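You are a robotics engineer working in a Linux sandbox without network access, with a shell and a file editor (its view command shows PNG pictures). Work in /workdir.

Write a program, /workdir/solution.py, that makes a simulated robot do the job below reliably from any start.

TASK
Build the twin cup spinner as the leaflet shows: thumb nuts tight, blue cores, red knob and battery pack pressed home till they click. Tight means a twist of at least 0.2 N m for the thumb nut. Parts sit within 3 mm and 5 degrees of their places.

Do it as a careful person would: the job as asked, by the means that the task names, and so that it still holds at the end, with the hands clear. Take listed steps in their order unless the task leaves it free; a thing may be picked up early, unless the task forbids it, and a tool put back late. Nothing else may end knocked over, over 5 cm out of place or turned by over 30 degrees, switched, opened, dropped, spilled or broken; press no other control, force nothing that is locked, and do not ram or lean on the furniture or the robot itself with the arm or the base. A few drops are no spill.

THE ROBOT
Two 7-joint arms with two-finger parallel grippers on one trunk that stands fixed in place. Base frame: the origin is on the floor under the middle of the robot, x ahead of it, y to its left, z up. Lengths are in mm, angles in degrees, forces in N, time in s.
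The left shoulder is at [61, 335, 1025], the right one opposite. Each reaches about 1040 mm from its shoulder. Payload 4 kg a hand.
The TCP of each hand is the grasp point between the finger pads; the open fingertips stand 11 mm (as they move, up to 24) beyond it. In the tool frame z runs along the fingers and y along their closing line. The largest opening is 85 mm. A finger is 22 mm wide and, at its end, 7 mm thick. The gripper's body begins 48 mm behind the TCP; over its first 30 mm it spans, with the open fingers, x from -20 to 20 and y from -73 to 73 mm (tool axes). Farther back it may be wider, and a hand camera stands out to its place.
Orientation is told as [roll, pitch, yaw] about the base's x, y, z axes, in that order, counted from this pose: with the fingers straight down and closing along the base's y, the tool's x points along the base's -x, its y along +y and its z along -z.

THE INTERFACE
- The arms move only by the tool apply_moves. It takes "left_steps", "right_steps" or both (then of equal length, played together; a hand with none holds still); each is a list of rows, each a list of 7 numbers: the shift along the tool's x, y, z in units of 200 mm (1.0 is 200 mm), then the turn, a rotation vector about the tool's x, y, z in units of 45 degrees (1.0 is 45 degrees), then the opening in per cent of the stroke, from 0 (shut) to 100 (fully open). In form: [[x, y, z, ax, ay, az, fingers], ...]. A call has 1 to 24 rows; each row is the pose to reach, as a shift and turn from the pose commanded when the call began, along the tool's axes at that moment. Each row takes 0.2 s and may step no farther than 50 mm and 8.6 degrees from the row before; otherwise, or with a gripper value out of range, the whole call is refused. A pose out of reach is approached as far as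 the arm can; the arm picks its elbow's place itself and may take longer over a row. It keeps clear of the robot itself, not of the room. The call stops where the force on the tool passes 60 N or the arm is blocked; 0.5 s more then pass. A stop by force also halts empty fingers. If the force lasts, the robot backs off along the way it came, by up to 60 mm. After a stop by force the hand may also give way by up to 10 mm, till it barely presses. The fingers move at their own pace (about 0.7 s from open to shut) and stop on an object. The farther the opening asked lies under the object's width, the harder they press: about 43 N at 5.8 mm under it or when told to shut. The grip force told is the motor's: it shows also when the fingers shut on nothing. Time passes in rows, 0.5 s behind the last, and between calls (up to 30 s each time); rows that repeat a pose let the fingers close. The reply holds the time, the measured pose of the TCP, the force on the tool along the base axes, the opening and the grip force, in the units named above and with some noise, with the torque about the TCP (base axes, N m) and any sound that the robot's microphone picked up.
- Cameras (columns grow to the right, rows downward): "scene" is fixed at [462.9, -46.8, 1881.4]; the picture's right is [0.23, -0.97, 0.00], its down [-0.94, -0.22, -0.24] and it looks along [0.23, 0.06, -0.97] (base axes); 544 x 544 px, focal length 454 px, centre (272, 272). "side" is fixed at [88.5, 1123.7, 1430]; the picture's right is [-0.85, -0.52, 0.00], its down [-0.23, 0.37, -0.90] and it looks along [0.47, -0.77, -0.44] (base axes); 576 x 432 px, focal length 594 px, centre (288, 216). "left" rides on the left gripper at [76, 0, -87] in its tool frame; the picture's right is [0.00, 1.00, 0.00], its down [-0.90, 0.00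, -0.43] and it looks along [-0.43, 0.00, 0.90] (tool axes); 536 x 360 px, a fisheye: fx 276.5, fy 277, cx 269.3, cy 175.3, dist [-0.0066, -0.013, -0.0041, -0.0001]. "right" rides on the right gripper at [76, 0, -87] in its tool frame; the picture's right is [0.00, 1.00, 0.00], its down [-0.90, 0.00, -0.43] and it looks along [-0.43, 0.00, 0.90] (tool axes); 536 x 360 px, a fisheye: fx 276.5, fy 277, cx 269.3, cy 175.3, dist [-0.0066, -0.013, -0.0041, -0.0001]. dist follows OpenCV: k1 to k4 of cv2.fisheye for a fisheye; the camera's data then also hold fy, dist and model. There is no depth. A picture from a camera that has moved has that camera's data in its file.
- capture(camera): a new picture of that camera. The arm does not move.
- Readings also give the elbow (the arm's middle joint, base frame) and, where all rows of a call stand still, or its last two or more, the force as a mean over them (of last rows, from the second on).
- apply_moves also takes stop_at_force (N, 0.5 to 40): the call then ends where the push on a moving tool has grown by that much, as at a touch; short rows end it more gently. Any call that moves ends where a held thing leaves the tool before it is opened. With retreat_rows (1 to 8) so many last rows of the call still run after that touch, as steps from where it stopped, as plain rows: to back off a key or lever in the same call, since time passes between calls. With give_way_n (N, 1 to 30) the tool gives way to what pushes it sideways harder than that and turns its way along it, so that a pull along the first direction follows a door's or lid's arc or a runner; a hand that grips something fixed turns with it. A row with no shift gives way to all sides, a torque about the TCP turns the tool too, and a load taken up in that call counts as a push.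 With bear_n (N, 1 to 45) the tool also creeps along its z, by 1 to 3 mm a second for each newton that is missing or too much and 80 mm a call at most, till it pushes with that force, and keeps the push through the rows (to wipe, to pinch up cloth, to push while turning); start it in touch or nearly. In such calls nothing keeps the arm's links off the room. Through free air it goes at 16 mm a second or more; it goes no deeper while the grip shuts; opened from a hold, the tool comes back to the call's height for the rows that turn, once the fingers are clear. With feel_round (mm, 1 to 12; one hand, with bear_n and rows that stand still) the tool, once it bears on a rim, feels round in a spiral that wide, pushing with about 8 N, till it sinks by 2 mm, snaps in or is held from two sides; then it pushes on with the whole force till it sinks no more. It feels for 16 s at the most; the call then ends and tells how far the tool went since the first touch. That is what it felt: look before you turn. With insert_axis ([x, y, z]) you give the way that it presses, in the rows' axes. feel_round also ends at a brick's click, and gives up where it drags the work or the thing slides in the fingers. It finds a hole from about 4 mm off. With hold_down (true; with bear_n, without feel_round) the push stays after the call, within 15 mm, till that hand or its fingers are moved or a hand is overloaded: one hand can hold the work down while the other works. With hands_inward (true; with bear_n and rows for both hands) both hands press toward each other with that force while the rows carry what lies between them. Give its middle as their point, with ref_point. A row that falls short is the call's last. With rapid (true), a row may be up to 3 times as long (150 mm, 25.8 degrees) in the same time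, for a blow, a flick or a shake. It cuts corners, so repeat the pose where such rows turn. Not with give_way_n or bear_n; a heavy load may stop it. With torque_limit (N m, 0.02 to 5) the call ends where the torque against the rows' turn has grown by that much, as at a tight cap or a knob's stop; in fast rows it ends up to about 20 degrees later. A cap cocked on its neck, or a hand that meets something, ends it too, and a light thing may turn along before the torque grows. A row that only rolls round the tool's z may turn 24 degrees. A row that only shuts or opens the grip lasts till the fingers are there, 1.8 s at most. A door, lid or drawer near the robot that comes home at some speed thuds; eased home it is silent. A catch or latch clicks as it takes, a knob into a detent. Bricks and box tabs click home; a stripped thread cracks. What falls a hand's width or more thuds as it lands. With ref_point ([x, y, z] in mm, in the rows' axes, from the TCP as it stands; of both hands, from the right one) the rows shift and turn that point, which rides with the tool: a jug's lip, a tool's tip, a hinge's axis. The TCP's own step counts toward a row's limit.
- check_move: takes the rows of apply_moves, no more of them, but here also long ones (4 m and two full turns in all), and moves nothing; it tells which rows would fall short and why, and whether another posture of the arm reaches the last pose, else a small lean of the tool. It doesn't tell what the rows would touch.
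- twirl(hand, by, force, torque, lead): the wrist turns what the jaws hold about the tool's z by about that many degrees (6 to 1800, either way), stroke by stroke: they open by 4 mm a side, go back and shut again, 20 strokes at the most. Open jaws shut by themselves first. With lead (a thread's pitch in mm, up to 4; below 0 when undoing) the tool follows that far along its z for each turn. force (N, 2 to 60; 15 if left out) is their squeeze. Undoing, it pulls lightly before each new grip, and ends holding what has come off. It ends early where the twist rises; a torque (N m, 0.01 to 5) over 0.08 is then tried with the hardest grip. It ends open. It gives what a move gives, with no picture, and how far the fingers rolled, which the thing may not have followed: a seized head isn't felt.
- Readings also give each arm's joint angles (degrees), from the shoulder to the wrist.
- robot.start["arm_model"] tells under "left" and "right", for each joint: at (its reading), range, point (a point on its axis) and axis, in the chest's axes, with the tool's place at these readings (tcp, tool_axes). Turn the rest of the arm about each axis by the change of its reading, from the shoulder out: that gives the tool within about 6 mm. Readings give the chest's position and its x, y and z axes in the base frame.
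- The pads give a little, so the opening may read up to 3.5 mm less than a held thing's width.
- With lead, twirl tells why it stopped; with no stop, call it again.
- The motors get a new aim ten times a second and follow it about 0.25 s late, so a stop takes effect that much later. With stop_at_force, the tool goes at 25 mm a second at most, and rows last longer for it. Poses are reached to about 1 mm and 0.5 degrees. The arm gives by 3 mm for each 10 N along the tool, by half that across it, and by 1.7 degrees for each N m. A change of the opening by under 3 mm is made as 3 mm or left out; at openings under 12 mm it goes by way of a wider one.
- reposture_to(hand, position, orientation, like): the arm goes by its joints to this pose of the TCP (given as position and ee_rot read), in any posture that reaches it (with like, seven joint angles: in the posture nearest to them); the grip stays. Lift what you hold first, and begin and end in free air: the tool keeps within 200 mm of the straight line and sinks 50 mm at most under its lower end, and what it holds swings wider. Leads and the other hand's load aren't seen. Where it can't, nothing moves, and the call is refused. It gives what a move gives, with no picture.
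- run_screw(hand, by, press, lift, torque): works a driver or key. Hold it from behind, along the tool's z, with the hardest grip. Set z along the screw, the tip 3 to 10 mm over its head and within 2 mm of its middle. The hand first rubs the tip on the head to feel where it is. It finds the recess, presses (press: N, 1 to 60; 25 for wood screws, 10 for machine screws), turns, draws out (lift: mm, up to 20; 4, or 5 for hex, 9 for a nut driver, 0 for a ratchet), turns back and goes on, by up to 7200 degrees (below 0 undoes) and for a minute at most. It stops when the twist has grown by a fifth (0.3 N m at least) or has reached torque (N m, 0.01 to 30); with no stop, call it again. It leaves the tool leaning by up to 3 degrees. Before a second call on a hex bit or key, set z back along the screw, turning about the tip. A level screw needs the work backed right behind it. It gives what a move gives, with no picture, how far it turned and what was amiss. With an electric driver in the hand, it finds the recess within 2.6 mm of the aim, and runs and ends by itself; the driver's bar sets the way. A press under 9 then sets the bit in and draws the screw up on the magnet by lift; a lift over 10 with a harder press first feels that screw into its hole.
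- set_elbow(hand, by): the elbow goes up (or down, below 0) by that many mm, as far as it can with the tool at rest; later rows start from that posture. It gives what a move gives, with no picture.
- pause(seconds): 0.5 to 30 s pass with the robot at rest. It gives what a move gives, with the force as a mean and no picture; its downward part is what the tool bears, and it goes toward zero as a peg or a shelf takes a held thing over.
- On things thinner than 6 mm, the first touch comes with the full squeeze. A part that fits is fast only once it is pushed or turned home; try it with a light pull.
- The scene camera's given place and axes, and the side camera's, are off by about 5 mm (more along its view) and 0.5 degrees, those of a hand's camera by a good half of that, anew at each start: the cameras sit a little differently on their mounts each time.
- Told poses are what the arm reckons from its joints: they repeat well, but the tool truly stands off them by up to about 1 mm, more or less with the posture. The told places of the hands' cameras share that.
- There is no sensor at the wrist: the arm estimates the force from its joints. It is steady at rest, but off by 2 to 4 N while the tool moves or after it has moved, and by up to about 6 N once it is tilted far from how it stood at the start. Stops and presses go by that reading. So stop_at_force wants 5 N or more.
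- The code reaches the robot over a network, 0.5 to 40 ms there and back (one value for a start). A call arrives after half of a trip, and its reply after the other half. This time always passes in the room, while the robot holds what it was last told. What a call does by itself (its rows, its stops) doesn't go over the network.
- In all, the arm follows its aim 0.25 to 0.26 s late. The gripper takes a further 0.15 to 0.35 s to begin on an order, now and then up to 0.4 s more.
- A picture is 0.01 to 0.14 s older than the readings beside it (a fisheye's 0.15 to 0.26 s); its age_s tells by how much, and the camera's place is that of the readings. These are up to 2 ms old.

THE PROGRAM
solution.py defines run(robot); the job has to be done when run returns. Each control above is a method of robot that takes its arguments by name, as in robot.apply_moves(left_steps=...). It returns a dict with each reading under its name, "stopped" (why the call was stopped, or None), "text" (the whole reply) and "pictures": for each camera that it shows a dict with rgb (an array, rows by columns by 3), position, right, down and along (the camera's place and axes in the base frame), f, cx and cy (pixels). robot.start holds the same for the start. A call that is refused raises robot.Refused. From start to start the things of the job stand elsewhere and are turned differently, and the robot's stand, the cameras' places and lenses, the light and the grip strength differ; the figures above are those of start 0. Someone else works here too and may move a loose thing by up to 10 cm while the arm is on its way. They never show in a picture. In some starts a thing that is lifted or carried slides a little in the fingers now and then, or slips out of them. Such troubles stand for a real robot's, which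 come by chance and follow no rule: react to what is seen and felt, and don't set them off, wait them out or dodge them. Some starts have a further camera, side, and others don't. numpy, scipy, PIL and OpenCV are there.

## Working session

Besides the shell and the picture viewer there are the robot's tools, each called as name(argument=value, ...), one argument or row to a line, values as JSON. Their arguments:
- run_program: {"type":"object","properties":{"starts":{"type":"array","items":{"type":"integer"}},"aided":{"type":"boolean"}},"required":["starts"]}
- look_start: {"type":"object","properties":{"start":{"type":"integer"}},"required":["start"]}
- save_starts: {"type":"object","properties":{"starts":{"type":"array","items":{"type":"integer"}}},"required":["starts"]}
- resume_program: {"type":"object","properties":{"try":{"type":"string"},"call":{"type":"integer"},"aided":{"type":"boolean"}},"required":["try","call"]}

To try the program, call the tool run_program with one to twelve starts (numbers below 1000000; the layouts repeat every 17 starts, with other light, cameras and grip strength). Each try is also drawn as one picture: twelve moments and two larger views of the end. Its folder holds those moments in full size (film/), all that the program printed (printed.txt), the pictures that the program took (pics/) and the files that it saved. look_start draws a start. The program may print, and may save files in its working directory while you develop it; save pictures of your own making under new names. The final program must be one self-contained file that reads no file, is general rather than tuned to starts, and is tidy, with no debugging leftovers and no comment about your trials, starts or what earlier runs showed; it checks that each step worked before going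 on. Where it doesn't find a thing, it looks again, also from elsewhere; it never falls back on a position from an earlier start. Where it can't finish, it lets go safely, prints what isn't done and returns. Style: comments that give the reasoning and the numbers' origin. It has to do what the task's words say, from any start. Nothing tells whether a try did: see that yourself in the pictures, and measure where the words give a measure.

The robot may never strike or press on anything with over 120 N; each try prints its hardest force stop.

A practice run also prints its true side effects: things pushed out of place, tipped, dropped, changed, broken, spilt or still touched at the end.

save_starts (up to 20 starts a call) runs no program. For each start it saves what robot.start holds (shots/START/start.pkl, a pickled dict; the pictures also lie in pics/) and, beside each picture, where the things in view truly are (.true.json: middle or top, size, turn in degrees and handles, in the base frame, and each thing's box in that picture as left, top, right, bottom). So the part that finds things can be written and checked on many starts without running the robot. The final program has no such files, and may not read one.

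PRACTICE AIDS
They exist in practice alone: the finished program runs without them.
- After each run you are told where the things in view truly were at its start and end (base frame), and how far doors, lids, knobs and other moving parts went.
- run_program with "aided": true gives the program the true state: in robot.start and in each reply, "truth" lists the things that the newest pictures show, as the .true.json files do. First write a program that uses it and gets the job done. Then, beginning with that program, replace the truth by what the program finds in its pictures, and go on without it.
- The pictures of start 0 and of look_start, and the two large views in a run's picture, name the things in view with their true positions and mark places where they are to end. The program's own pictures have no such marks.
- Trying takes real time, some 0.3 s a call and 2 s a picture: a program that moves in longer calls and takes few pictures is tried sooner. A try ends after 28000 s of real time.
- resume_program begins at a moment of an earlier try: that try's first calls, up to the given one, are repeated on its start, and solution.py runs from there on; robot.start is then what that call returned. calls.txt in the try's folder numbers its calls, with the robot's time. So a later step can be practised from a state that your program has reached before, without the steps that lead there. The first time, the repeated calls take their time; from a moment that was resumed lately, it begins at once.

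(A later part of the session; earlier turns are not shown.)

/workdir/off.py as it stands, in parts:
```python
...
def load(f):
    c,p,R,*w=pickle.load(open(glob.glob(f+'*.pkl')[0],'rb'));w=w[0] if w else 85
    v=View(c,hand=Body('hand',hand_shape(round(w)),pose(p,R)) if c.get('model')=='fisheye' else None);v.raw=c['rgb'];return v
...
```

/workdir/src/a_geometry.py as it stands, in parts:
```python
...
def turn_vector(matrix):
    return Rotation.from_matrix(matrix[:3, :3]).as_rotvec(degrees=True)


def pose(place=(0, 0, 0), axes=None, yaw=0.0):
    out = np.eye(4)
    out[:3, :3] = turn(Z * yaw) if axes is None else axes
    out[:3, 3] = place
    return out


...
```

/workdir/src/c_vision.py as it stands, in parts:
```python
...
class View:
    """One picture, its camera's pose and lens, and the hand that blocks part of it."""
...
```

```bash
cd /workdir && cat src/i_seats.py src/j_fetching.py
```

```text
# ---------------------------------------------------------------- where the parts go

HOVER = 16.0  # A part is first lined up this far before it engages.
MOST_TRIES = 3


class Seat:
    """A part's place, on the base or on a host part, and the way in to it.

    The part engages entry mm before its place, and slides freely till it is short mm from it.
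    """

    def __init__(self, kind, place, entry, way=-Z, host=None, short=0.0):
        self.kind, self.place, self.entry, self.way, self.host, self.short = kind, place, entry, way, host, short
        self.clicks = kind in ("core", "battery", "knob")
        self.slack = {"pan": 3 * (X + Y), "arbor": 3 * X}.get(kind, 0)  # how far it may lie off the seat's line
        self.part, self.done, self.clicked, self.riders, self.tries = None, False, False, [], 0
        if host:
            host.riders.append(self)

    @property
    def is_open(self):
        """Whether it is still to be worked on. A part that sits in it and can't be set right is left at last."""
        return not self.done and not (self.part and self.tries >= MOST_TRIES)

    def attach(self, bench, part):
        """Counts the part to the work, although it may not be home or fast yet."""
        bench.loose = [other for other in bench.loose if other is not part]
        bench.work.append(part)
        self.part, self.done = part, False

    def detach(self, bench):
        bench.work.remove(self.part)
        self.part, self.done = None, False

    def arms(self, bench):
        """The arms that may fit the part. The right hand is needed at the far end of a core's arbor."""
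        return [bench.left] if self.kind == "core" else bench.arms

    def frame(self, bench):
        if self.host:
            return nearest_twin(self.host.kind, self.host.part.frame, bench.base) @ pose(self.place)
        return bench.base @ pose(self.place)

    def direction(self, bench):
        return self.frame(bench)[:3, :3] @ self.way

    def plays(self, bench):
        """How the host can move with what rides on it: an arbor has 2 mm of end play, the motor under 1 mm."""
        if not self.host:
            return []
        parts = [seat.part for seat in [self.host, *self.host.riders] if seat.part]
        sigma = [2, 0.4, 0.2, 0, 0.2, 0.4] if self.host.kind == "arbor" else [0.5, 0.5, 0.3, 0, 0, 1]
        return [Freedom(sigma, parts, [pose(parts[0].place, bench.base[:3, :3])] * len(parts))]

    def in_line(self, bench, part, back=0.0):
        """The part's pose when it is in line with this seat and back mm short of it."""
        return shifted(nearest_twin(self.kind, self.frame(bench), part.frame), -back * self.direction(bench))

    def tool(self, bench, arm, back=0.0):
        return self.in_line(bench, arm.load, back) @ inverse(arm.load_pose)

    def left_to_go(self, bench, part):
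        return (self.frame(bench)[:3, 3] - part.place) @ self.direction(bench)

    def is_near(self, bench, part, most_left, most_aside, most_turn):
        left = self.left_to_go(bench, part)
        off = inverse(self.in_line(bench, part, left)) @ part.frame
        return -6 < left < most_left and length(off[:3, 3]) < most_aside and length(turn_vector(off)) < most_turn

    def engages(self, bench, part):
        """Whether the part is already on its way in, where it can only go on or back."""
        return self.is_near(bench, part, self.entry - 2, 6, 10)

    def is_home(self, bench, but_for=0.0):
        """The task allows 3 mm and 5 degrees; the rest of that is left for the camera's error."""
        return self.is_near(bench, self.part, 2 + but_for, 2.7, 4)


def leaflet():
    """The seats in the leaflet's order; of two alike the far one comes first, while the way to it is free."""
    sides = (1, -1)
    arbors = [Seat("arbor", (ARBOR_X, side * ARBOR_Y, ARBOR_Z), 20) for side in sides]
    motor = Seat("motor", (MOTOR_X, 0, 0), 17)
    return [
        *(Seat("pan", (PAN_X, side * ARBOR_Y, 0), 2.8) for side in sides),
        *(Seat("block", (x, 0, 0), STUD_TOP) for x in BLOCK_X),
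        *arbors,
        *(Seat("bar", (x, 0, BLOCK_TOP), STUD_TOP - BLOCK_TOP) for x in BLOCK_X),
        *(Seat("nut", (x, side * STUD_Y, BAR_TOP), STUD_TOP - BAR_TOP, short=6.2) for x in BLOCK_X for side in sides),
        *(Seat("gear", (85.6, 0, 0), 25.5, -X, arbor) for arbor in arbors),
        *(Seat("core", (-72, 0, 0), 41, X, arbor, short=1) for arbor in arbors),
        Seat("battery", (*BATTERY_XY, 0), SOCKET_TOP, short=5),
        motor,
        Seat("knob", (0, 0, MOTOR_TOP + 2.2), 9.2, host=motor, short=1.2),
        Seat("guard", (GUARD_X, 0, 0), 16),
    ]


# ---------------------------------------------------------------- getting a part into a grip that serves

def plan_fitting(bench, seat, part, others):
    way = seat.direction(bench)
    # A part that goes on sideways hides its seat unless the camera is ahead of it; the motor's pinion hides its foot.
    camera_side = bench.base[:3, 0] if seat.kind == "motor" else way * [1, 1, 0]
    return plan_carry(part, twins(seat.kind, seat.frame(bench)), seat.arms(bench), others, bench.ceiling(),
                      -way * (seat.entry + HOVER), 30, 2 * camera_side)


def free_spots(bench, part, rest, room, toward, on_plate):
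    """Places where the part can stand flat with room all round, nearest to toward first; each a list of poses."""
    boards = [body for body in bench.known if body.kind in ("tray", "plate")]
    taken = [body.skin for body in bench.others(part, *boards) if body.kind not in ("table", "wall")]
    tree = cKDTree(np.vstack(taken + [bench.clutter])[:, :2])
    front = bench.scenery[0].place[0]
    grid = np.stack(np.meshgrid(spread(front + 40, 840, 12), spread(-540, 540, 12), [0]), -1).reshape(-1, 3)
    grid[:, 2] = ground(grid, boards)
    grid = grid[on_plate | (grid[:, 2] < TABLE_TOP + 12)]
    grid = grid[np.argsort(np.linalg.norm((grid - toward)[:, :2], axis=1))]
    models, fits = [], []
    for yaw in range(0, 360, 30):
        model = part.at(pose(axes=turn(Z * yaw) @ rest))
        model.frame = shifted(model.frame, -model.centre * [1, 1, 0] - lowest(model) * Z)
        outline = np.unique(np.rint(model.skin[:, :2] / 12), axis=0) * 12
        feet = (grid[:, None] + np.pad(outline + 6 * unit(outline), [(0, 0), (0, 1)])).reshape(-1, 3)
        good = (ground(feet, boards) == feet[:, 2]) & (feet[:, 0] > front + 15)
        good[good] = tree.query(feet[good, :2], distance_upper_bound=room)[0] > room
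        models.append(model)
        fits.append(good.reshape(len(grid), -1).all(1))
    fits, offered = np.array(fits).T, []
    for place, fit_at in zip(grid[fits.any(1)], fits[fits.any(1)]):
        if all(length(place - other) > 35 for other in offered):
            offered.append(place)
            yield [shifted(model.frame, place) for model, good in zip(models, fit_at) if good]


def resting_places(bench, part, rest, room, toward, on_plate):
    """Like free_spots; but a part that would roll away goes into an empty cradle."""
    if rest is UPRIGHT and ROUND.get(part.kind) == 0:
        for cradle in bench.scenery:
            if cradle.shape is CRADLES[part.kind] and all(cradle.gap(other.skin) > 3 for other in bench.loose if other is not part):
                yield twins(part.kind, cradle.frame)
    else:
        yield from itertools.islice(free_spots(bench, part, rest, room, toward, on_plate), 25)


def plan_standing(bench, seat, part, others, enough=4):
    """A way to stand the part upright where a hand can take it anew for its seat; the best of the first few found."""
    options = []
    for goals in resting_places(bench, part, UPRIGHT, 22, seat.frame(bench)[:3, 3], True):
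        first = plan_carry(part, goals, bench.arms, others, bench.ceiling(), 20 * Z)
        second = first and plan_fitting(bench, seat, part.at(first.goal), others)
        if second:
            options.append((first.cost + second.cost, first))
        if len(options) == enough:
            break
    return min(options, key=lambda option: option[0])[1] if options else None


def plan_staging(bench, seat, part):
    """A way to lay the part in the open, so turned that it can be stood upright from there."""
    others = bench.others(part)
    rests = [rest for rest in LOOKS[part.kind].rests if rest[2, 2] > -0.5]
    for rest in sorted(rests, key=lambda rest: angle_between(rest[2], part.frame[2, :3]))[:2]:
        for goals in itertools.islice(resting_places(bench, part, rest, 45, np.array([670, -100, 0]), False), 5):
            # The hand has to come from the side of the part's top, which is easiest if that faces the robot.
            for goal in sorted(goals, key=lambda goal: goal[0, 2])[:5]:
                same = twins(part.kind, goal)
                first = plan_carry(part, same, bench.arms, others, bench.ceiling(), 20 * Z)
                if first and plan_standing(bench, seat, part.at(goal), others, 1):
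                    return first
    return None


def plan_clearing(bench, part, can_do):
    """A neighbour that keeps the hand from doing something with the part, and a plan to set it aside."""
    for other in sorted(bench.loose, key=lambda body: body.gap(part.skin, 90)):
        if other is not part and other.gap(part.skin, 90) < 90 and can_do(bench.others(part, other)):
            for goals in resting_places(bench, other, UPRIGHT, 65, other.place, False):
                goals = [goal for goal in goals if other.at(goal).gap(part.skin, 90) >= 90]
                plan = goals and plan_carry(other, goals, bench.arms, bench.others(other), bench.ceiling(), 20 * Z)
                if plan:
                    return other, plan
    return None


def next_carry(bench, seat):
    """The next part to take, the plan for it, and whether that ends in the seat."""
    parts = [part for part in bench.loose if part.kind == seat.kind]
    direct = [(part, plan_fitting(bench, seat, part, bench.others(part)), True) for part in parts]
    if any(plan for _, plan, _ in direct):
        return min((option for option in direct if option[1]), key=lambda option: option[1].cost)

    def can_lift(part, others):
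        return plan_carry(part, [shifted(part.frame, 5 * Z)], bench.arms, others, bench.ceiling())

    free = [part for part in parts if can_lift(part, bench.others(part))]
    for part in free:
        plan = plan_standing(bench, seat, part, bench.others(part)) or plan_staging(bench, seat, part)
        if plan:
            return part, plan, False
    for part in parts:
        clearing = (plan_clearing(bench, part, lambda others: plan_fitting(bench, seat, part, others))
                    or plan_clearing(bench, part, lambda others: can_lift(part, others)))
        if clearing:
            return *clearing, False
    raise Trouble(f"no grip on the {seat.kind} serves" if parts else f"no {seat.kind} is to be seen")


def fetch(bench, seat):
    """Takes up a part for the seat in a grip that serves to fit it."""
    for _ in range(8):
        part, plan, final = next_carry(bench, seat)
        if bench.take(part, plan, bench.review):
            bench.lift(plan.arm)
            if final:
                return plan
            bench.set_down(plan.arm, plan.goal, plan.release_opening)
    raise Trouble(f"the {seat.kind} could not be taken")
```

```bash
cd /workdir && cat src/k_fitting.py src/z_run.py
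```

```text
# ---------------------------------------------------------------- fitting one part

def sight(bench, arm, seat):
    """Looks at the held part and its seat, and tells how far it has yet to go."""
    view = arm.look()
    bench.sight_work(view, seat.plays(bench))
    bench.sight_load(arm, view)
    if seat.engages(bench, arm.load):
        # One picture leaves a part's distance in doubt, but an engaged part can only be on the seat's line.
        measure(bench, seat, arm.load, [view])
        arm.note_load(arm.load.frame)
    return seat.left_to_go(bench, arm.load)


def measure(bench, seat, part, views):
    """Fits a part that should be in line with its seat to the views, and tells how far short of it the part is."""
    part.frame = seat.in_line(bench, part, seat.left_to_go(bench, part))
    along, pairs, others = np.abs(seat.way), [(view, part) for view in views], bench.others(part)
    spans = 6 * along + seat.slack
    freedom = Freedom([*(0.5 + 0.7 * spans), 0.5, 0.5, 0.7], [part], [pose(part.centre, bench.base[:3, :3])])
    search(pairs, freedom, [*spans, 0, 0, 0], others)
    fit(pairs, [freedom], others)
    if not any(shows(view, part, others) for view in views):
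        raise Trouble(f"the {seat.kind} is not seen in its place")
    return seat.left_to_go(bench, part)


def look_down(bench, arm, seat):
    """A view of the seat from over it, with the fingers out of the way."""
    arm.opening = WIDEST
    arm.move(bench.raised(arm, arm.frame), pace=25, rest=2)
    view = arm.look()
    bench.sight_work(view, seat.plays(bench))
    return view


def line_up(bench, arm, seat):
    """Brings the load to just before its seat, by what the hand's camera shows of both.

    Each step goes the way that the part will, so that the joints' friction lags alike and drops out.
    """
    for back in (HOVER, HOVER / 2):
        arm.move(seat.tool(bench, arm, seat.entry + back), pace=BRISK, rest=1)
        sight(bench, arm, seat)
    arm.move(seat.tool(bench, arm, seat.entry + 3), pace=3)


def slide_home(bench, arm, seat):
    """Feeds the load along its way till it is home or held up; slowly where it engages and where it lands."""
    # The rows reach far enough past the seat for the touch to end them; sideways the arm gives 1 mm a newton.
    backs, end = [seat.left_to_go(bench, arm.load)], seat.short - (5 if seat.way[2] else 16)
    while backs[-1] > end:
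        slow = backs[-1] > seat.entry - 3 or backs[-1] < seat.short + 6
        backs.append(backs[-1] - (1.5 if slow else 5))
    start = arm.frame if seat.engages(bench, arm.load) else seat.tool(bench, arm, backs[0])
    arm.feel([shifted(start, (backs[0] - back) * seat.direction(bench)) for back in backs[1:]], 8)
    return sight(bench, arm, seat)


def feel_for_seat(bench, arm, seat):
    """Rubs the load round on the rim that holds it up, till it drops in."""
    axis = arm.frame[:3, :3].T @ seat.direction(bench)
    play({arm: [arm.frame]}, bear_n=9, feel_round=3, insert_axis=axis.tolist())
    return sight(bench, arm, seat)


def withdraw(bench, arm, seat):
    """Draws the load straight back from its seat."""
    back = seat.entry + HOVER + 3 - seat.left_to_go(bench, arm.load)
    arm.feel(arm.way(shifted(arm.frame, -max(back, 1) * seat.direction(bench)), pace=5), 12)


def insert(bench, arm, seat):
    """Gets the load as far into its seat as it slides; if feeling round won't do, it is drawn back and lined up anew."""
    for _ in range(3):
        if not seat.engages(bench, arm.load):
            line_up(bench, arm, seat)
        left = slide_home(bench, arm, seat)
        if left > seat.short + 2.3:
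            feel_for_seat(bench, arm, seat)
            left = slide_home(bench, arm, seat)
        if left < seat.short + 2.3:
            return
        withdraw(bench, arm, seat)
    raise Trouble(f"the {seat.kind} is held up {left:.1f} mm short")


def take_in_place(bench, seat):
    """Takes hold of a seat's part where it sits."""
    def locate(part, views):
        bench.sight_work(views[-1], seat.plays(bench))
        measure(bench, seat, part, views[-1:])

    for _ in range(2):
        plan = plan_carry(seat.part, [seat.part.frame], seat.arms(bench), bench.others(seat.part), bench.ceiling())
        if plan and bench.take(seat.part, plan, locate):
            return plan
    raise Trouble(f"the fingers can't get at the {seat.kind}")


def press_home(bench, seat, hands, **how):
    """Pushes harder by steps till the catch clicks, and eases off again. Push fits take 30 N at the most."""
    for force in (22, 33, 42):
        play({hand: [hand.frame] * 8 for hand in hands}, bear_n=force, **how)
        seat.clicked |= any(hand.heard_click for hand in hands)
        if seat.clicked:
            break
    for _ in range(2):
        if not play({hand: [hand.frame] * 8 for hand in hands}, bear_n=3, **how):
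            break
    if not seat.clicked:
        raise Trouble(f"the {seat.kind} did not click")


def press_core(bench, seat):
    """A core goes on sideways, which would push the base away; so the right hand pushes back at the arbor's far end.

    Its open fingers stand astride the gear's hub and bear on the disc, which also puts the gear against its collar.
    """
    gear_seat, left, right = seat.host.riders[0], bench.left, bench.right

    def astride():
        # The tips lead by 5 degrees, so that they touch first, near the axis; they start 3 mm off the disc.
        axes = tool_axes(bearing(bench.base[:3, 0]), 5 * bench.base[:3, 1])
        return backed(pose(carry(gear_seat.part.frame, 24 * X) - 4 * Z, axes), tip_reach(right.opening))

    right.opening, right.heard_click = 34, False
    bench.travel(right, backed(astride(), STANDOFF))
    right.move(backed(astride(), STANDOFF), pace=BRISK, rest=1)
    view = right.look()
    bench.sight_work(view, seat.plays(bench))
    measure(bench, gear_seat, gear_seat.part, [view])
    bench.close_in(right, astride())
    middle = carry(inverse(right.frame), (left.place + right.place) / 2)
    press_home(bench, seat, bench.arms, hands_inward=True, ref_point=middle.tolist())
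    right.opening = 44
    right.move(right.frame @ pose(7 * X), pace=3)
    right.move(backed(right.frame, STANDOFF), pace=10)
    bench.rise(right)
    # Arbor, gear and core are one piece now. It is left in the middle of its end play, for all three parts' sake.
    way = seat.direction(bench)
    for _ in range(2):
        sight(bench, left, seat)
        off = (carry(seat.host.frame(bench), seat.place) - left.load.place) @ way
        if abs(off) > 0.7:
            left.move(shifted(left.frame, np.clip(off, -2, 2) * way), pace=1)
        seat.host.part.frame = shifted(seat.host.part.frame, -seat.left_to_go(bench, left.load) * way)
        gear_seat.part.frame = gear_seat.in_line(bench, gear_seat.part)
        if abs(off) < 1.5:
            break


def fit_part(bench, seat):
    """Fits a part from the table, or finishes with one that was left partway in."""
    if seat.part:
        plan = take_in_place(bench, seat)
        bench.loose.append(seat.part)
        seat.detach(bench)
    else:
        plan, seat.clicked = fetch(bench, seat), False
        bench.travel(plan.arm, shifted(plan.goal, -(seat.entry + HOVER) * seat.direction(bench)) @ plan.grip)
    arm, part = plan.arm, plan.arm.load
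    arm.heard_click = False
    insert(bench, arm, seat)
    if seat.kind == "core":
        press_core(bench, seat)
    elif seat.clicks:
        press_home(bench, seat, [arm], insert_axis=(arm.frame[:3, :3].T @ seat.direction(bench)).tolist())
    seat.attach(bench, part)
    bench.let_go(arm, plan.release_opening)
    measure(bench, seat, part, [look_down(bench, arm, seat)])
    # A nut has yet to be turned down and a gear to be pushed up, and a click tells more than a picture does.
    if not seat.is_home(bench, {"nut": seat.short, "gear": 1.5}.get(seat.kind, 1.5 * seat.clicks)):
        raise Trouble(f"the {seat.kind} does not sit in its place")
    seat.done = seat.kind != "nut"


# ---------------------------------------------------------------- the thumb nuts

PITCH = 1.0  # A nut is seen to sink by this for each turn.
STROKE = 280.0  # The wrist rolls 175 degrees to each side; its last 35 are left unused.
TWIST = 0.35  # N m; 0.2 are asked for, and the wrist's reading is good to about 0.1.


def spin_down(arm, width, strokes):
    """Runs a nut down its stud in long, quick strokes. The grip is light, so the pads slip once the nut is seated."""
    rolls = [pose(yaw=angle) for angle in spread(0, STROKE, 23.5)]
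    for _ in range(strokes):
        # The hand first sinks by a little more than the nut will, which keeps the nut on the start of its thread.
        arm.opening = width - 3
        drive({arm: [arm.frame] + [arm.frame @ pose(1.5 * Z) @ roll for roll in rolls]})
        arm.opening = width + 9
        rise = pose((PITCH * STROKE / 360 - 1.5) * Z)
        drive({arm: [arm.frame] + [arm.frame @ rise @ inverse(roll) for roll in rolls]})


def tighten(bench, seat):
    """Turns the nut down till the wrist feels the twist, and looks whether it then sits on the bar."""
    nut = seat.part
    (centre, _, width, past, _), = PINCHES["nut"]

    def upright(arm, roll=0.0):
        place = carry(nut.frame, centre) + Z * (tip_reach(width) - past)
        return pose(place, tool_axes(bearing(place - arm.shoulder) + roll))

    arm = min(bench.arms, key=lambda arm: arm.effort(upright(arm), 5))
    for _ in range(3):
        arm.opening = width + 14
        bench.travel(arm, backed(upright(arm, STROKE / 2), STANDOFF))
        arm.move(backed(upright(arm, STROKE / 2), STANDOFF / 2), pace=BRISK, rest=1)
        view = arm.look()
        bench.sight_work(view)
        left = measure(bench, seat, nut, [view])
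        bench.close_in(arm, upright(arm, STROKE / 2))
        strokes = max(int(left / PITCH * 360 / STROKE), 0)
        spin_down(arm, width, strokes)
        nut.frame = shifted(nut.frame, -Z * PITCH * strokes * STROKE / 360)
        stopped = arm.read(bench.robot.twirl(hand=arm.name, by=600, lead=PITCH, torque=TWIST))["stopped"]
        bench.let_go(arm, width + 14)
        nut.frame = seat.frame(bench)
        if measure(bench, seat, nut, [look_down(bench, arm, seat)]) < 1.6 and "torque asked" in (stopped or ""):
            seat.done = True
            return
    raise Trouble("a nut won't come tight")


# ---------------------------------------------------------------- the whole job

# Each new look at the table is from other places than the last, in case something was hidden.
SURVEY_OFFSETS = ((0, 0, 0), (-25, 30, 15), (10, -30, 30), (-45, 0, 5))
MOST_SETBACKS = 7  # in a row, without another part fitted


def inspect(bench, seat, views):
    """Checks a fitted part against the views. It is given up only if its place is in plain sight and empty."""
    part, was = seat.part, seat.part.frame
    near = facing(views, part, bench.known)
    in_sight = len(edge_hits(part, near, bench.known)) > 60
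    try:
        measure(bench, seat, part, near)
        # From this far, a half hidden part's height is good to 3 mm only.
        if in_sight and support(part, near, bench.known) > 0.6 and not seat.is_near(bench, part, 5, 4, 6):
            seat.done = False
        else:
            part.frame = was
    except Trouble:
        part.frame = was
        if in_sight and not any(rider.part for rider in seat.riders):
            seat.detach(bench)


def look_into(bench, seat, views):
    """A part that slipped from the fingers over its seat may have dropped right in."""
    options = []
    for back in spread(0, seat.entry, 8):
        part = Body(seat.kind, SHAPES[seat.kind], shifted(seat.frame(bench), -back * seat.direction(bench)))
        near = facing(views, part, bench.known)
        with contextlib.suppress(Trouble):
            measure(bench, seat, part, near)
            options.append((support(part, near, bench.known), part))
    proof, part = max(options, key=lambda option: option[0], default=(0, None))
    if proof > 0.55:
        seat.attach(bench, part)


def take_stock(bench, seats, offsets, anyhow):
    """Looks the table over: what sits in its seat, and where the other parts lie. Looks again if one is missing."""
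    for offset in itertools.islice(offsets, 3):
        views = bench.survey(offset)
        for seat in seats:
            if seat.part:
                inspect(bench, seat, views)
        empty = [seat for seat in seats if not seat.part]
        if empty and anyhow:
            look_into(bench, empty[0], views)
        if bench.find_loose([seat.kind for seat in empty if not seat.part], views, anyhow):
            return
        anyhow = True


def build(bench, seats):
    """Fits what is still to be fitted, in the leaflet's order."""
    # Once parts are on the base, it is moved only if it has strayed far; that is by the nuts, which may turn.
    if base_astray(bench) > (3 if any(seat.part for seat in seats) else 1):
        for seat in seats:
            seat.done &= seat.kind != "nut"
        bring_base(bench)
    for seat in (seat for seat in seats if seat.is_open):
        seat.tries = seat.tries + 1 if seat.part else 0
        if not (seat.kind == "nut" and seat.part and seat.is_home(bench, seat.short)):
            fit_part(bench, seat)
        if not seat.done:
            tighten(bench, seat)


def unload(bench, arm, seat):
    """Gets rid of a held part: it is left in its seat if it is on its way in, and else put back by touch."""
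    part = arm.load
    if seat and part.kind == seat.kind and seat.engages(bench, part):
        seat.clicked |= arm.heard_click
        seat.attach(bench, part)
    else:
        if seat and part.kind == seat.kind and seat.is_near(bench, part, seat.entry + 5, 15, 30):
            withdraw(bench, arm, seat)
        bench.travel(arm, arm.taken_at)
        arm.feel(arm.way(shifted(arm.taken_at, -3 * Z), pace=5), 6)
    bench.let_go(arm, min(arm.width + 9, WIDEST))


def free_hands(bench, seats):
    """After a setback, gets both hands empty and back to their perches without disturbing more."""
    seat = next((seat for seat in seats if not seat.part), None)
    reply = bench.robot.pause(seconds=1)
    for arm in bench.arms:
        arm.read(reply)
        if arm.load and arm.width < arm.taken_width - 4:
            bench.loose = [part for part in bench.loose if part is not arm.load]
            arm.load = None
    for arm in sorted(bench.arms, key=lambda arm: arm.load is not None):
        with contextlib.suppress(Trouble):
            if arm.load:
                unload(bench, arm, seat)
            elif bench.raised(arm, arm.frame)[2, 3] > arm.place[2] + 2:
                arm.grip(max(arm.opening, min(arm.width + 9, WIDEST)) if arm.opening < arm.width else arm.opening)
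                arm.feel(arm.way(backed(arm.frame, STANDOFF), pace=5), 15)
            bench.rise(arm)
    for arm in bench.arms:
        with contextlib.suppress(Trouble):
            bench.park(arm)
    bench.take_posture()


def run(robot):
    bench, seats = Bench(robot), leaflet()
    offsets, setbacks, most_done, finished = itertools.cycle(SURVEY_OFFSETS), 0, 0, False
    bench.take_posture()
    while not finished and setbacks < MOST_SETBACKS:
        try:
            take_stock(bench, seats, offsets, setbacks > 0)
            finished = not any(seat.is_open for seat in seats)
            if not finished:
                build(bench, seats)
        except (Trouble, robot.Refused, ValueError) as trouble:
            print("Setback:", trouble)
            with contextlib.suppress(robot.Refused):
                free_hands(bench, seats)
        done = sum(seat.done for seat in seats)
        setbacks, most_done = 1 if done > most_done else setbacks + 1, max(done, most_done)
    with contextlib.suppress(Trouble):
        for arm in bench.arms:
            bench.park(arm)
    undone = [seat.kind for seat in seats if not seat.done]
    if finished and not undone:
        print("The spinner is built.")
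    else:
        print("Not done:", ", ".join(undone) or "the last look at the spinner")
```

```bash
cd /workdir && cat dev/harness.py dev/job.py build.py sv.py sv2.py lg.sh
```

```text
import pickle,time,os,traceback,sys
np.set_printoptions(precision=2,suppress=True,linewidth=220)
LOG=[None]
def log(*a):
    if LOG[0] is None: LOG[0]=open('log.txt','w')
    print(*a,file=LOG[0],flush=True)
class Spy:
    def __init__(s,r): s.r=r;s.start=r.start;s.Refused=r.Refused;s.n=0;s.t=0;s.t0=time.time()
    def __getattr__(s,name):
        def call(**k):
            try: o=getattr(s.r,name)(**k)
            except s.Refused as e: log('REFUSED',name,e);raise
            s.n+=1;s.t=o.get('time',s.t)
            if name=='capture': return o
            hs=[h for h in ('left','right') if h+'_steps' in k or k.get('hand')==h]
            opt=' '.join(f'{a}={b}' for a,b in k.items() if not a.endswith('_steps') and not isinstance(b,list) and a!='hand').replace('stop_at_force','stop')
            for h in hs:
                if h+'_position' in o: log(f'  #{s.n} t{s.t:.0f} {name if name!="apply_moves" else len(k[h+"_steps"])} {h[0]}',opt or '',*o[h+'_position'],'|',*o[h+'_ee_rot'],'F',*o[h+'_wrist_force'],'w',o[h+'_gripper_width'],(o['stopped'] or '').replace("the commanded pose now lies on the row's line, as far along as the tool got",'').replace('the force on the tool changed by as much as was asked','FORCE'))
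            extra=[l for l in o['text'].split('\n') if l and l.split(':')[0] not in o or l.startswith('sound')]
            extra+=[f'{a}: {b}' for a,b in o.items() if a not in s.start and a not in ('pictures',)]
            extra=[e for e in extra if 'joints allow' not in e and 'mean force' not in e and e!=o.get('stopped')]
            if extra: log('     >>',extra)
            return o
        return call
NV=[0]
_look=Arm.look
def look(s):
    pic=s.robot.capture(camera=s.name)['pictures'][s.name];NV[0]+=1
    v=View(pic,s.mount,s.hand(),s.cast);v.n=NV[0]
    J=globals().get('JOB')
    pickle.dump((pic,s.frame[:3,3],s.frame[:3,:3],s.width,dict(arm=s.name,mount=s.mount,cast=s.cast,known=[(b.kind,b.frame) for b in J.known] if J else [])),open('v%03d.pkl'%NV[0],'wb'))
    log('  view',NV[0],s.name)
    return v
Arm.look=look
_look2=Arm.look
def look2(s):
    v=_look2(s);v.path=os.path.abspath('v%03d.pkl'%NV[0]);return v
Arm.look=look2
def pf(f): return '%s y%.1f t%.1f'%(f[:3,3],bearing(f[:3,0]),angle_between(f[:3,2],Z))
def save_state(b,tag):
    def body(x): return (x.kind,x.frame,[k for k,c in CRADLES.items() if c is x.shape] or (x.low,x.high),[(v.path,v.frame,v.cast) for v in x.views])
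    st=dict(n=b.robot.n,clutter=b.clutter,seats=[b.work.index(s.part) if s.part in b.work else None for s in globals().get('SEATS',[])],scenery=[body(x) for x in b.scenery],work=[body(x) for x in b.work],loose=[body(x) for x in b.loose],arms=[(a.mount,a.cast,a.opening) for a in b.arms])
    pickle.dump(st,open(f'state_{tag}.pkl','wb'));log(f'=== STATE {tag} call {b.robot.n} t {b.robot.t:.0f} real {time.time()-b.robot.t0:.0f}')
def load_state(b,path):
    st=pickle.load(open(path,'rb'));cache={}
    def view(p,f,c):
        if p not in cache:
            pic,pp,R,w,_=pickle.load(open(p,'rb'));v=View(pic,hand=Body('hand',hand_shape(round(w)),pose(pp,R)),cast=c);v.frame=f;v.path=p;cache[p]=v
        return cache[p]
    def body(k,f,sh,vs):
        x=Body(k,SHAPES[k] if k in SHAPES else CRADLES[sh[0]] if k=='cradle' else blocks(sh),f);x.views=[view(*v) for v in vs];return x
    b.scenery,b.work,b.loose=([body(*x) for x in st[k]] for k in ('scenery','work','loose'));b.calibrated=True
    for a,(m,c,o) in zip(b.arms,st['arms']): a.mount,a.cast,a.opening=m,c,o
    b.robot.n=st['n'];b.clutter=st.get('clutter',b.clutter)
    for s,i in zip(globals().get('SEATS',[]),st.get('seats',[])): s.part=None if i is None else b.work[i];s.done=i is not None
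def wrap(cls,name,before=None,after=None):
    f=getattr(cls,name) if cls else globals()[name]
    def g(*a,**k):
        pre=before(*a,**k) if before else None;t=time.process_time()
        try: r=f(*a,**k)
        except Trouble as e: log('TROUBLE in',name,e);raise
        if after: after(pre,r,time.process_time()-t,*a,**k)
        return r
    if cls: setattr(cls,name,g)
    else: globals()[name]=g
def dif(a,b): d=inverse(a)@b;return '%s %s'%(d[:3,3],turn_vector(d))
def sup(bs,v,b):
    h=np.concatenate([edge_hits(x,[v],b.known) for x in bs]);return '%.2f/%d'%(h.sum()/(len(h)+8),len(h))
wrap(Bench,'review',lambda b,p,v:p.frame,lambda pre,r,t,b,p,v:log('review',p.kind,pf(p.frame),'moved',dif(pre,p.frame),sup([p],v[-1],b),'%.1fs'%t))
wrap(Bench,'sight_work',lambda b,v,*a:b.base,lambda pre,r,t,b,v,*a:log('work',pf(b.base),'moved',dif(pre,b.base),sup(b.work,v,b),'%.1fs'%t))
wrap(Bench,'sight_load',lambda b,a,v:a.load_pose,lambda pre,r,t,b,a,v:log('load',a.load.kind,'moved (tool axes)',a.load_pose[:3,3]-pre[:3,3],turn_vector(a.load_pose@inverse(pre)),sup([a.load],v,b),'%.1fs'%t))
wrap(Bench,'find_loose',None,lambda pre,r,t,b,*a,**k:log('survey %.0fs base'%t,pf(b.base),*['\n   %s %s'%(p.kind,pf(p.frame)) for p in b.loose]))
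def show_plan(pre,p,t,part,*a,**k):
    if p is None: log('plan',part.kind,'NONE %.1fs'%t);return
    f=lambda g:'lean %.0f roll %.0f far %.0f'%(length(lean_and_roll(g)[0]),lean_and_roll(g)[1],p.arm.posture(g)[0])
    log('plan',part.kind,p.arm.name,'cost %.1f w %.1f open %.0f/%.0f'%(p.cost,p.width,p.take_opening,p.release_opening),'at',carry(p.grip,Z*tip_reach(p.width)),'|',f(part.frame@p.grip),'|',f(p.goal@p.grip),'%.1fs'%t)
wrap(None,'plan_carry',None,show_plan)
wrap(None,'base_path',None,lambda pre,r,t,b,g:log('base path',len(r),'lift',max(f[2,3] for f in r)-756.3,'to',pf(r[-1]),'%.1fs'%t))
wrap(None,'plan_base_grips',None,lambda pre,r,t,b,path:log('base grips',r and [(a.name,g[:3,3],[(round(length(lean_and_roll(e@g)[0])),round(lean_and_roll(e@g)[1]),round(float(a.posture(e@g)[0]))) for e in (path[0],path[-1])]) for a,(g,w) in r.items()],'%.1fs'%t))
ALL=[k for k,l in LOOKS.items() for _ in range(l.count)]

wrap(None,'measure',None,lambda pre,r,t,b,s,p,v:log('measure',s.kind,'left %.2f'%r,dif(s.in_line(b,p,r),p.frame),sup([p],v[-1],b)))
wrap(None,'sight',None,lambda pre,r,t,b,a,s:log('sight',s.kind,'left %.2f'%r,dif(s.in_line(b,a.load,r),a.load.frame),*(['host',dif(s.host.in_line(b,s.host.part),s.host.part.frame)] if s.host else [])))

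def _harder(pre,r,t,b,s,hands,**how):
    if 'harder' in ARGS:
        play({h:[h.frame]*8 for h in hands},bear_n=42,**how);play({h:[h.frame]*8 for h in hands},bear_n=3,**how)
wrap(None,'press_home',None,_harder)
# args: state path or -, then options
_run,_Bench,_leaflet=run,Bench,leaflet
def run(robot):
    global JOB,SEATS,Bench,leaflet
    spy=Spy(robot);b=JOB=_Bench(spy);SEATS=_leaflet();Bench=lambda r:b;leaflet=lambda:SEATS
    def done(pre,r,t,b,s):
        if s.done: save_state(b,str(SEATS.index(s)))
    for f in ('fit_part','tighten'): wrap(None,f,lambda b,s:log('--- seat',SEATS.index(s),s.kind),done)
    wrap(None,'bring_base',None,lambda *a:save_state(b,'base'))
    wrap(None,'take_stock',lambda *a:log('--- stock'),lambda *a:save_state(b,'stock%d'%spy.n))
    wrap(None,'free_hands',lambda *a:log('--- SETBACK',sys.exc_info()[1],'@',' '.join(f.name for f in traceback.extract_tb(sys.exc_info()[2]) if f.name not in ('g','run'))))
    try:
        if ARGS[0]!='-':
            load_state(b,'/workdir/runs/'+ARGS[0])
            if 'stock' not in ARGS:
                b.take_posture=lambda:b.__dict__.pop('take_posture');ts=take_stock
                globals()['take_stock']=lambda *a:globals().update(take_stock=ts)
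        _run(spy)
    except Exception: log(traceback.format_exc());print(traceback.format_exc())
# python3 build.py            -> final solution.py
# python3 build.py dev/x.py   -> sources + dev harness + that script (defines run)
import glob,sys
src=''.join(open(f).read() for f in sorted(glob.glob('/workdir/src/[a-z]_*.py')))
if len(sys.argv)>1:
    src+='\n\n'+open('/workdir/dev/harness.py').read()+'\nARGS=%r\n'%sys.argv[2:]+open(sys.argv[1]).read()
compile(src,'solution.py','exec');open('/workdir/solution.py','w').write(src);print(len(src.splitlines()),'lines')
# show saved views with the model drawn: sv.py rundir n1 n2 .. [-s scale] [-b x0,y0,x1,y1] [-n]
from off import *
import sys
a=sys.argv[1:];s=2;box=None;plain=False;cols=2
if '-s' in a: i=a.index('-s');s=float(a[i+1]);del a[i:i+2]
if '-c' in a: i=a.index('-c');cols=int(a[i+1]);del a[i:i+2]
if '-b' in a: i=a.index('-b');box=list(map(int,a[i+1].split(',')));del a[i:i+2]
if '-n' in a: a.remove('-n');plain=True
def view(d,n):
    pic,p,R,w,m=pickle.load(open(glob.glob(f'/workdir/runs/{d}*/v{int(n):03d}.pkl')[0],'rb'))
    v=View(pic,m['mount'],Body('hand',hand_shape(round(w)),pose(p,R)),m['cast']);v.raw=pic['rgb']
    return v,[Body(k,SHAPES[k],f) for k,f in m['known'] if k in SHAPES]
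if __name__=='__main__':
    ims=[]
    for n in a[1:]:
        v,B=view(a[0],n);ims.append(draw(v,[] if plain else B,None,s,box))
    tile(ims,min(cols,len(ims)))
# sv2.py run:view:kind[:index] ...  -> crops round that kind's believed place (plain | model)
from sv import *
ims=[]
for a in sys.argv[1:]:
    r,n,kind,*ix=a.split(':');v,B=view(r,n)
    P=sorted([p for p in B if p.kind==kind],key=lambda p:length(p.centre-v.hand.place));p=P[int(ix[0]) if ix else 0]
    c=v.project(p.centre);r=min(p.radius*277/length(p.centre-v.place)+22,170);s=200/r;c=np.clip(c,r,v.size-r)
    print(a,'sup %.2f n %d colour %.2f'%(support(p,[v],B),len(edge_hits(p,[v],B)),colour_share(v,p,B)))
    for M in ([],[p]): ims.append(draw(v,M,B,s,(c[0]-r,c[1]-r,c[0]+r,c[1]+r)))
tile(ims,4)
# compact log: lg.sh run_dir_prefix [from-pattern] [to-pattern] [width]
f=$(ls -d /workdir/runs/$1*|head -1)/log.txt
grep -v -E '^  view|^review|^work|^load|^plan|reposture' $f | grep -v -E '^  #[0-9]+ t[0-9]+ [0-9]+ [lr]  .* w [0-9.]+ $' | awk '/^--- stock/{s=1} /^--- (seat|SETB)/{s=0} !(s&&/^(measure|TROUBLE in measure|   [a-z])/)' | sed -n "/${2:-.}/,/${3:-XXXX}/p" | sed 's/stopped in row/row/; s/ (right hand)//; s/ (left hand)//; s/; the commanded pose is now the measured one//; s/  */ /g' | cut -c1-${4:-200}
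```

```bash
cd /workdir && cat > t11.py <<'EOF'
from off import *
import sys,pickle,glob
d=glob.glob('/workdir/runs/'+sys.argv[1]+'*')[0]
for f in sorted(glob.glob(d+'/v*.pkl')):
    pic,p,R,w,m=pickle.load(open(f,'rb'))
    v=View(pic)
    rel=inverse(pose(p,R))@v.told
    if 'ref' not in globals(): ref={}
    ref.setdefault(m['arm'],rel)
    dd=rel@inverse(ref[m['arm']])
    print(f[-8:-4],m['arm'][0],np.round(rel[:3,3]-[76,0,-87],2),np.round(turn_vector(dd),2),'world',np.round(R@(rel[:3,3]-[76,0,-87]),2),'w',w,pic.get('age_s'))
EOF
export OMP_NUM_THREADS=1; python3 t11.py 032_start22 | awk 'NR%3==1' | head -90
```

```text
v001 l [-0.14  0.53  0.81] [0. 0. 0.] world [ 0.21 -0.53 -0.8 ] w 85.1 0.189
v004 l [0.13 0.68 0.67] [ 0.03 -0.07  0.01] world [ 0.4  -0.68 -0.55] w 85.1 0.19
v007 r [0.56 1.17 1.15] [-0.  0. -0.] world [ 1.   -1.17 -0.81] w 85.1 0.22
v010 r [0.32 1.04 1.17] [-0.07  0.04  0.08] world [ 0.78 -1.04 -0.92] w 85.1 0.235
v013 l [0.55 0.61 1.07] [ 0.   -0.    0.05] world [ 0.1  -0.81 -1.07] w 85.1 0.199
v016 l [0.29 0.53 1.07] [-0.02 -0.07  0.07] world [ 0.3  -0.52 -1.07] w 85.1 0.19
v019 l [0.15 0.58 0.8 ] [ 0.04 -0.09  0.08] world [ 0.14 -0.58 -0.8 ] w 2.8 0.187
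v022 l [0.22 0.36 0.82] [ 0.   -0.02  0.04] world [ 0.23 -0.36 -0.81] w 2.8 0.189
v025 l [0.31 0.76 0.9 ] [ 0.04 -0.08  0.03] world [ 0.33 -0.75 -0.9 ] w 15.9 0.18
v028 l [0.19 0.74 0.96] [ 0.05 -0.03  0.07] world [ 0.19 -0.73 -0.97] w 2.8 0.198
v031 l [0.49 0.64 0.88] [ 0.05 -0.02  0.08] world [ 0.49 -0.63 -0.89] w 85.1 0.196
v034 r [0.62 1.06 1.11] [ 0.01 -0.07  0.03] world [ 0.81 -1.05 -0.98] w 14.0 0.246
v037 r [0.43 1.14 0.96] [0.06 0.02 0.06] world [ 0.6  -1.14 -0.87] w 85.1 0.227
v040 r [0.65 1.02 1.12] [ 0.04 -0.03  0.03] world [ 0.84 -1.02 -0.98] w 14.0 0.222
v043 r [0.78 1.21 1.15] [ 0.03 -0.05  0.06] world [ 0.98 -1.21 -0.99] w 84.8 0.239
v046 l [0.8  0.2  0.83] [0.13 0.04 0.08] world [-0.2  -0.81 -0.83] w 15.6 0.205
v049 l [1.   0.13 0.99] [0.07 0.07 0.01] world [-0.13 -0.99 -1.  ] w 85.1 0.18
v052 l [ 0.95 -0.08  0.96] [0.06 0.04 0.02] world [ 0.09 -0.95 -0.96] w 15.6 0.19
v055 l [0.9  0.07 0.93] [0.1  0.1  0.07] world [-0.06 -0.9  -0.93] w 84.8 0.202
v058 r [0.62 1.   0.89] [-0.03 -0.01  0.12] world [ 0.7  -1.   -0.83] w 14.0 0.234
v061 r [0.56 1.06 1.11] [-0.04 -0.03  0.13] world [ 0.59 -1.05 -1.1 ] w 14.0 0.235
v064 r [0.54 1.15 1.07] [-0.05  0.02  0.08] world [ 0.72 -1.15 -0.97] w 85.1 0.222
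v067 r [0.56 1.22 1.1 ] [ 0.01 -0.04  0.13] world [ 0.56 -1.22 -1.1 ] w 85.1 0.223
v070 r [1.04 1.05 0.83] [-0.01 -0.04  0.1 ] world [ 1.05 -1.04 -0.83] w 14.0 0.239
v073 r [0.89 1.02 1.2 ] [-0.02 -0.05  0.12] world [ 0.89 -1.   -1.22] w 14.0 0.241
v076 l [0.23 0.29 0.86] [-0.01 -0.02 -0.04] world [ 0.58 -0.29 -0.68] w 84.8 0.205
v079 l [-0.07  0.55  0.86] [ 0.04 -0.02 -0.04] world [ 0.29 -0.55 -0.81] w 84.8 0.18
v082 r [0.45 1.11 1.12] [ 0.07 -0.04  0.02] world [ 0.88 -1.11 -0.82] w 84.8 0.24
v085 r [0.25 0.75 0.85] [-0.04 -0.03  0.06] world [ 0.59 -0.75 -0.67] w 84.8 0.25
v088 l [0.35 0.77 0.87] [-0.   -0.03  0.07] world [ 0.35 -0.77 -0.87] w 28.4 0.186
v091 l [-0.09  0.2   0.68] [-0.02  0.01 -0.01] world [ 0.2  -0.21 -0.65] w 85.1 0.2
v094 l [-0.04  0.65  0.73] [ 0.05 -0.04 -0.04] world [ 0.28 -0.65 -0.68] w 85.1 0.181
v097 r [0.39 1.14 1.3 ] [ 0.04 -0.02  0.05] world [ 0.89 -1.14 -1.01] w 84.8 0.244
v100 r [0.3  1.38 1.13] [ 0.01 -0.03  0.08] world [ 0.77 -1.38 -0.89] w 84.8 0.226
v103 l [0.2  0.58 1.2 ] [ 0.05 -0.06  0.06] world [ 0.2  -0.58 -1.2 ] w 85.1 0.189
v106 l [-0.05  0.56  0.96] [-0.03 -0.05 -0.02] world [ 0.36 -0.56 -0.89] w 85.1 0.205
v109 l [-0.26  0.84  0.96] [ 0.03 -0.04  0.03] world [ 0.18 -0.84 -0.98] w 85.1 0.205
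v112 r [0.47 1.1  1.3 ] [ 0.07 -0.04  0.02] world [ 0.98 -1.1  -0.98] w 84.8 0.238
v115 r [0.5  1.16 1.25] [ 0.   -0.04  0.09] world [ 0.98 -1.16 -0.92] w 84.8 0.227
v118 l [0.15 0.48 1.  ] [ 0.01 -0.06  0.03] world [ 0.16 -0.49 -1.  ] w 27.6 0.21
v121 l [0.16 0.29 1.08] [ 0.   -0.05 -0.05] world [ 0.6  -0.29 -0.91] w 84.8 0.185
v124 l [0.13 0.69 0.64] [-0.03 -0.   -0.01] world [ 0.38 -0.69 -0.52] w 84.8 0.211
v127 r [0.24 1.19 1.16] [-0.01  0.04  0.08] world [ 0.7  -1.2  -0.95] w 84.8 0.227
v130 r [0.58 0.94 0.85] [0.04 0.02 0.03] world [ 0.88 -0.94 -0.52] w 84.8 0.243
v133 l [0.42 0.29 1.1 ] [-0.01  0.04  0.06] world [ 0.22 -0.46 -1.1 ] w 26.0 0.18
v136 l [0.47 0.48 0.86] [ 0.04  0.05 -0.01] world [ 0.17 -0.65 -0.86] w 84.8 0.202
v139 l [0.6  0.45 0.97] [0.03 0.03 0.08] world [ 0.28 -0.69 -0.96] w 84.8 0.179
v142 l [0.95 0.44 0.7 ] [0.08 0.07 0.07] world [-0.08 -1.04 -0.7 ] w 26.0 0.196
v145 l [-0.07 -0.42  0.83] [ 0.12 -0.1   0.04] world [-0.33 -0.27 -0.83] w 39.2 0.188
v148 l [-0.32  0.3   0.83] [ 0.03 -0.14  0.05] world [ 0.22 -0.27 -0.88] w 39.2 0.205
v151 l [0.21 0.32 0.43] [-0.03 -0.08  0.05] world [ 0.28 -0.31 -0.39] w 26.0 0.206
v154 l [ 0.68 -0.38  1.03] [0.1  0.07 0.02] world [ 0.24 -0.74 -1.03] w 85.1 0.189
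v157 l [0.02 0.59 0.9 ] [0.01 0.01 0.02] world [ 0.39 -0.59 -0.81] w 85.1 0.179
v160 l [-0.12  0.31  1.14] [-0.02 -0.04 -0.03] world [ 0.38 -0.31 -1.08] w 85.1 0.211
v163 r [0.53 0.99 1.47] [0.   0.01 0.06] world [ 1.1  -0.99 -1.11] w 84.8 0.244
v166 r [0.31 1.2  1.21] [ 0.04 -0.05  0.04] world [ 0.79 -1.2  -0.97] w 84.8 0.223
v169 l [-0.48 -0.23  0.6 ] [ 0.07 -0.12  0.07] world [-0.19 -0.39 -0.68] w 85.1 0.181
v172 l [0.   0.56 0.64] [ 0.04 -0.03 -0.03] world [ 0.28 -0.56 -0.58] w 85.1 0.21
v175 l [0.26 0.5  0.62] [-0.03 -0.07  0.03] world [ 0.5  -0.5  -0.45] w 85.1 0.212
v178 r [0.54 1.24 1.16] [-0.   -0.06  0.05] world [ 0.98 -1.24 -0.82] w 84.8 0.248
v181 r [0.12 1.15 0.9 ] [-0.05 -0.01  0.02] world [ 0.49 -1.15 -0.77] w 84.8 0.245
v184 l [-0.01  0.25  0.98] [ 0.1  -0.13  0.02] world [ 0.24  0.18 -0.97] w 30.0 0.193
v187 l [-0.    0.66  0.79] [-0.   -0.01  0.04] world [ 0.14 -0.67 -0.78] w 26.0 0.204
v190 l [ 0.51 -0.41  0.7 ] [0.2  0.02 0.03] world [-0.11 -0.64 -0.7 ] w 85.1 0.202
v193 r [-0.79  0.35  0.95] [ 0.12 -0.14  0.11] world [ 0.36 -0.61 -1.07] w 62.0 0.248
v196 r [-0.76  0.25  0.86] [ 0.03 -0.14  0.06] world [ 0.25 -0.59 -0.98] w 62.0 0.235
v199 r [-0.35  0.23  0.93] [ 0.09 -0.16  0.09] world [ 0.23 -0.35 -0.93] w 84.8 0.224
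v202 r [-0.79  0.48  0.91] [ 0.11 -0.07  0.1 ] world [ 0.5 -0.8 -0.9] w 62.0 0.226
v205 l [1.11 0.21 0.83] [ 0.1   0.09 -0.01] world [-0.18 -1.11 -0.83] w 85.1 0.197
v208 l [1.   0.35 0.8 ] [0.06 0.07 0.  ] world [-0.35 -1.   -0.8 ] w 55.5 0.2
v211 l [0.7  0.61 0.99] [0.13 0.09 0.1 ] world [-0.6  -0.69 -1.  ] w 56.0 0.191
v214 l [1.23 0.34 0.93] [0.07 0.01 0.03] world [-0.3  -1.23 -0.93] w 70.4 0.186
v217 l [ 1.1  -0.04  1.16] [0.14 0.02 0.06] world [ 0.05 -1.09 -1.17] w 56.0 0.198
v220 l [0.95 0.04 0.93] [0.06 0.06 0.  ] world [-0.04 -0.95 -0.93] w 85.1 0.19
v223 r [ 1.08 -0.84  0.77] [0.12 0.01 0.12] world [ 0.32 -1.14 -1.03] w 48.0 0.248
v226 r [-0.68  0.49 -0.22] [ 0.06 -0.04  0.06] world [ 0.49 -0.6  -0.37] w 48.0 0.241
v229 r [-0.59  0.35  0.98] [ 0.13 -0.13  0.12] world [ 0.36 -0.5  -1.03] w 48.0 0.224
v232 r [-0.81  0.39  0.93] [ 0.1  -0.13  0.06] world [ 0.39 -0.74 -0.99] w 85.1 0.249
v235 r [ 1.31 -0.36  0.98] [0.14 0.11 0.08] world [ 0.36 -1.23 -1.08] w 42.0 0.221
v238 l [-0.08  0.7   1.04] [ 0.05 -0.06 -0.03] world [ 0.38 -0.7  -0.98] w 85.1 0.203
v241 l [-0.    0.15  0.91] [-0.05 -0.02 -0.  ] world [ 0.38 -0.15 -0.82] w 85.1 0.212
v244 r [0.58 1.09 1.08] [ 0.01 -0.01  0.05] world [ 0.98 -1.1  -0.72] w 85.1 0.235
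v247 r [0.45 0.86 1.12] [-0.    0.05  0.07] world [ 0.88 -0.86 -0.82] w 85.1 0.217
v250 r [-0.85  0.51  0.91] [ 0.09 -0.09  0.04] world [ 0.52 -0.85 -0.9 ] w 85.1 0.228
v253 r [-0.8   0.57  0.9 ] [ 0.11 -0.11  0.12] world [ 0.58 -0.8  -0.9 ] w 85.1 0.223
v256 r [-0.44  0.61  0.94] [ 0.1  -0.1   0.09] world [ 0.53 -0.55 -0.93] w 24.8 0.239
v259 r [-0.69  0.4   1.1 ] [ 0.09 -0.13  0.1 ] world [ 0.27 -0.77 -1.09] w 85.1 0.248
v262 r [0.61 1.07 1.29] [ 0.04 -0.05  0.09] world [ 0.82 -1.07 -1.16] w 14.0 0.235
v265 r [0.26 0.9  1.06] [-0.02 -0.05  0.06] world [ 0.54 -0.87 -0.97] w 14.0 0.234
v268 r [0.4  1.08 0.87] [-0.01  0.03  0.01] world [ 0.6  -1.06 -0.78] w 14.0 0.237
```

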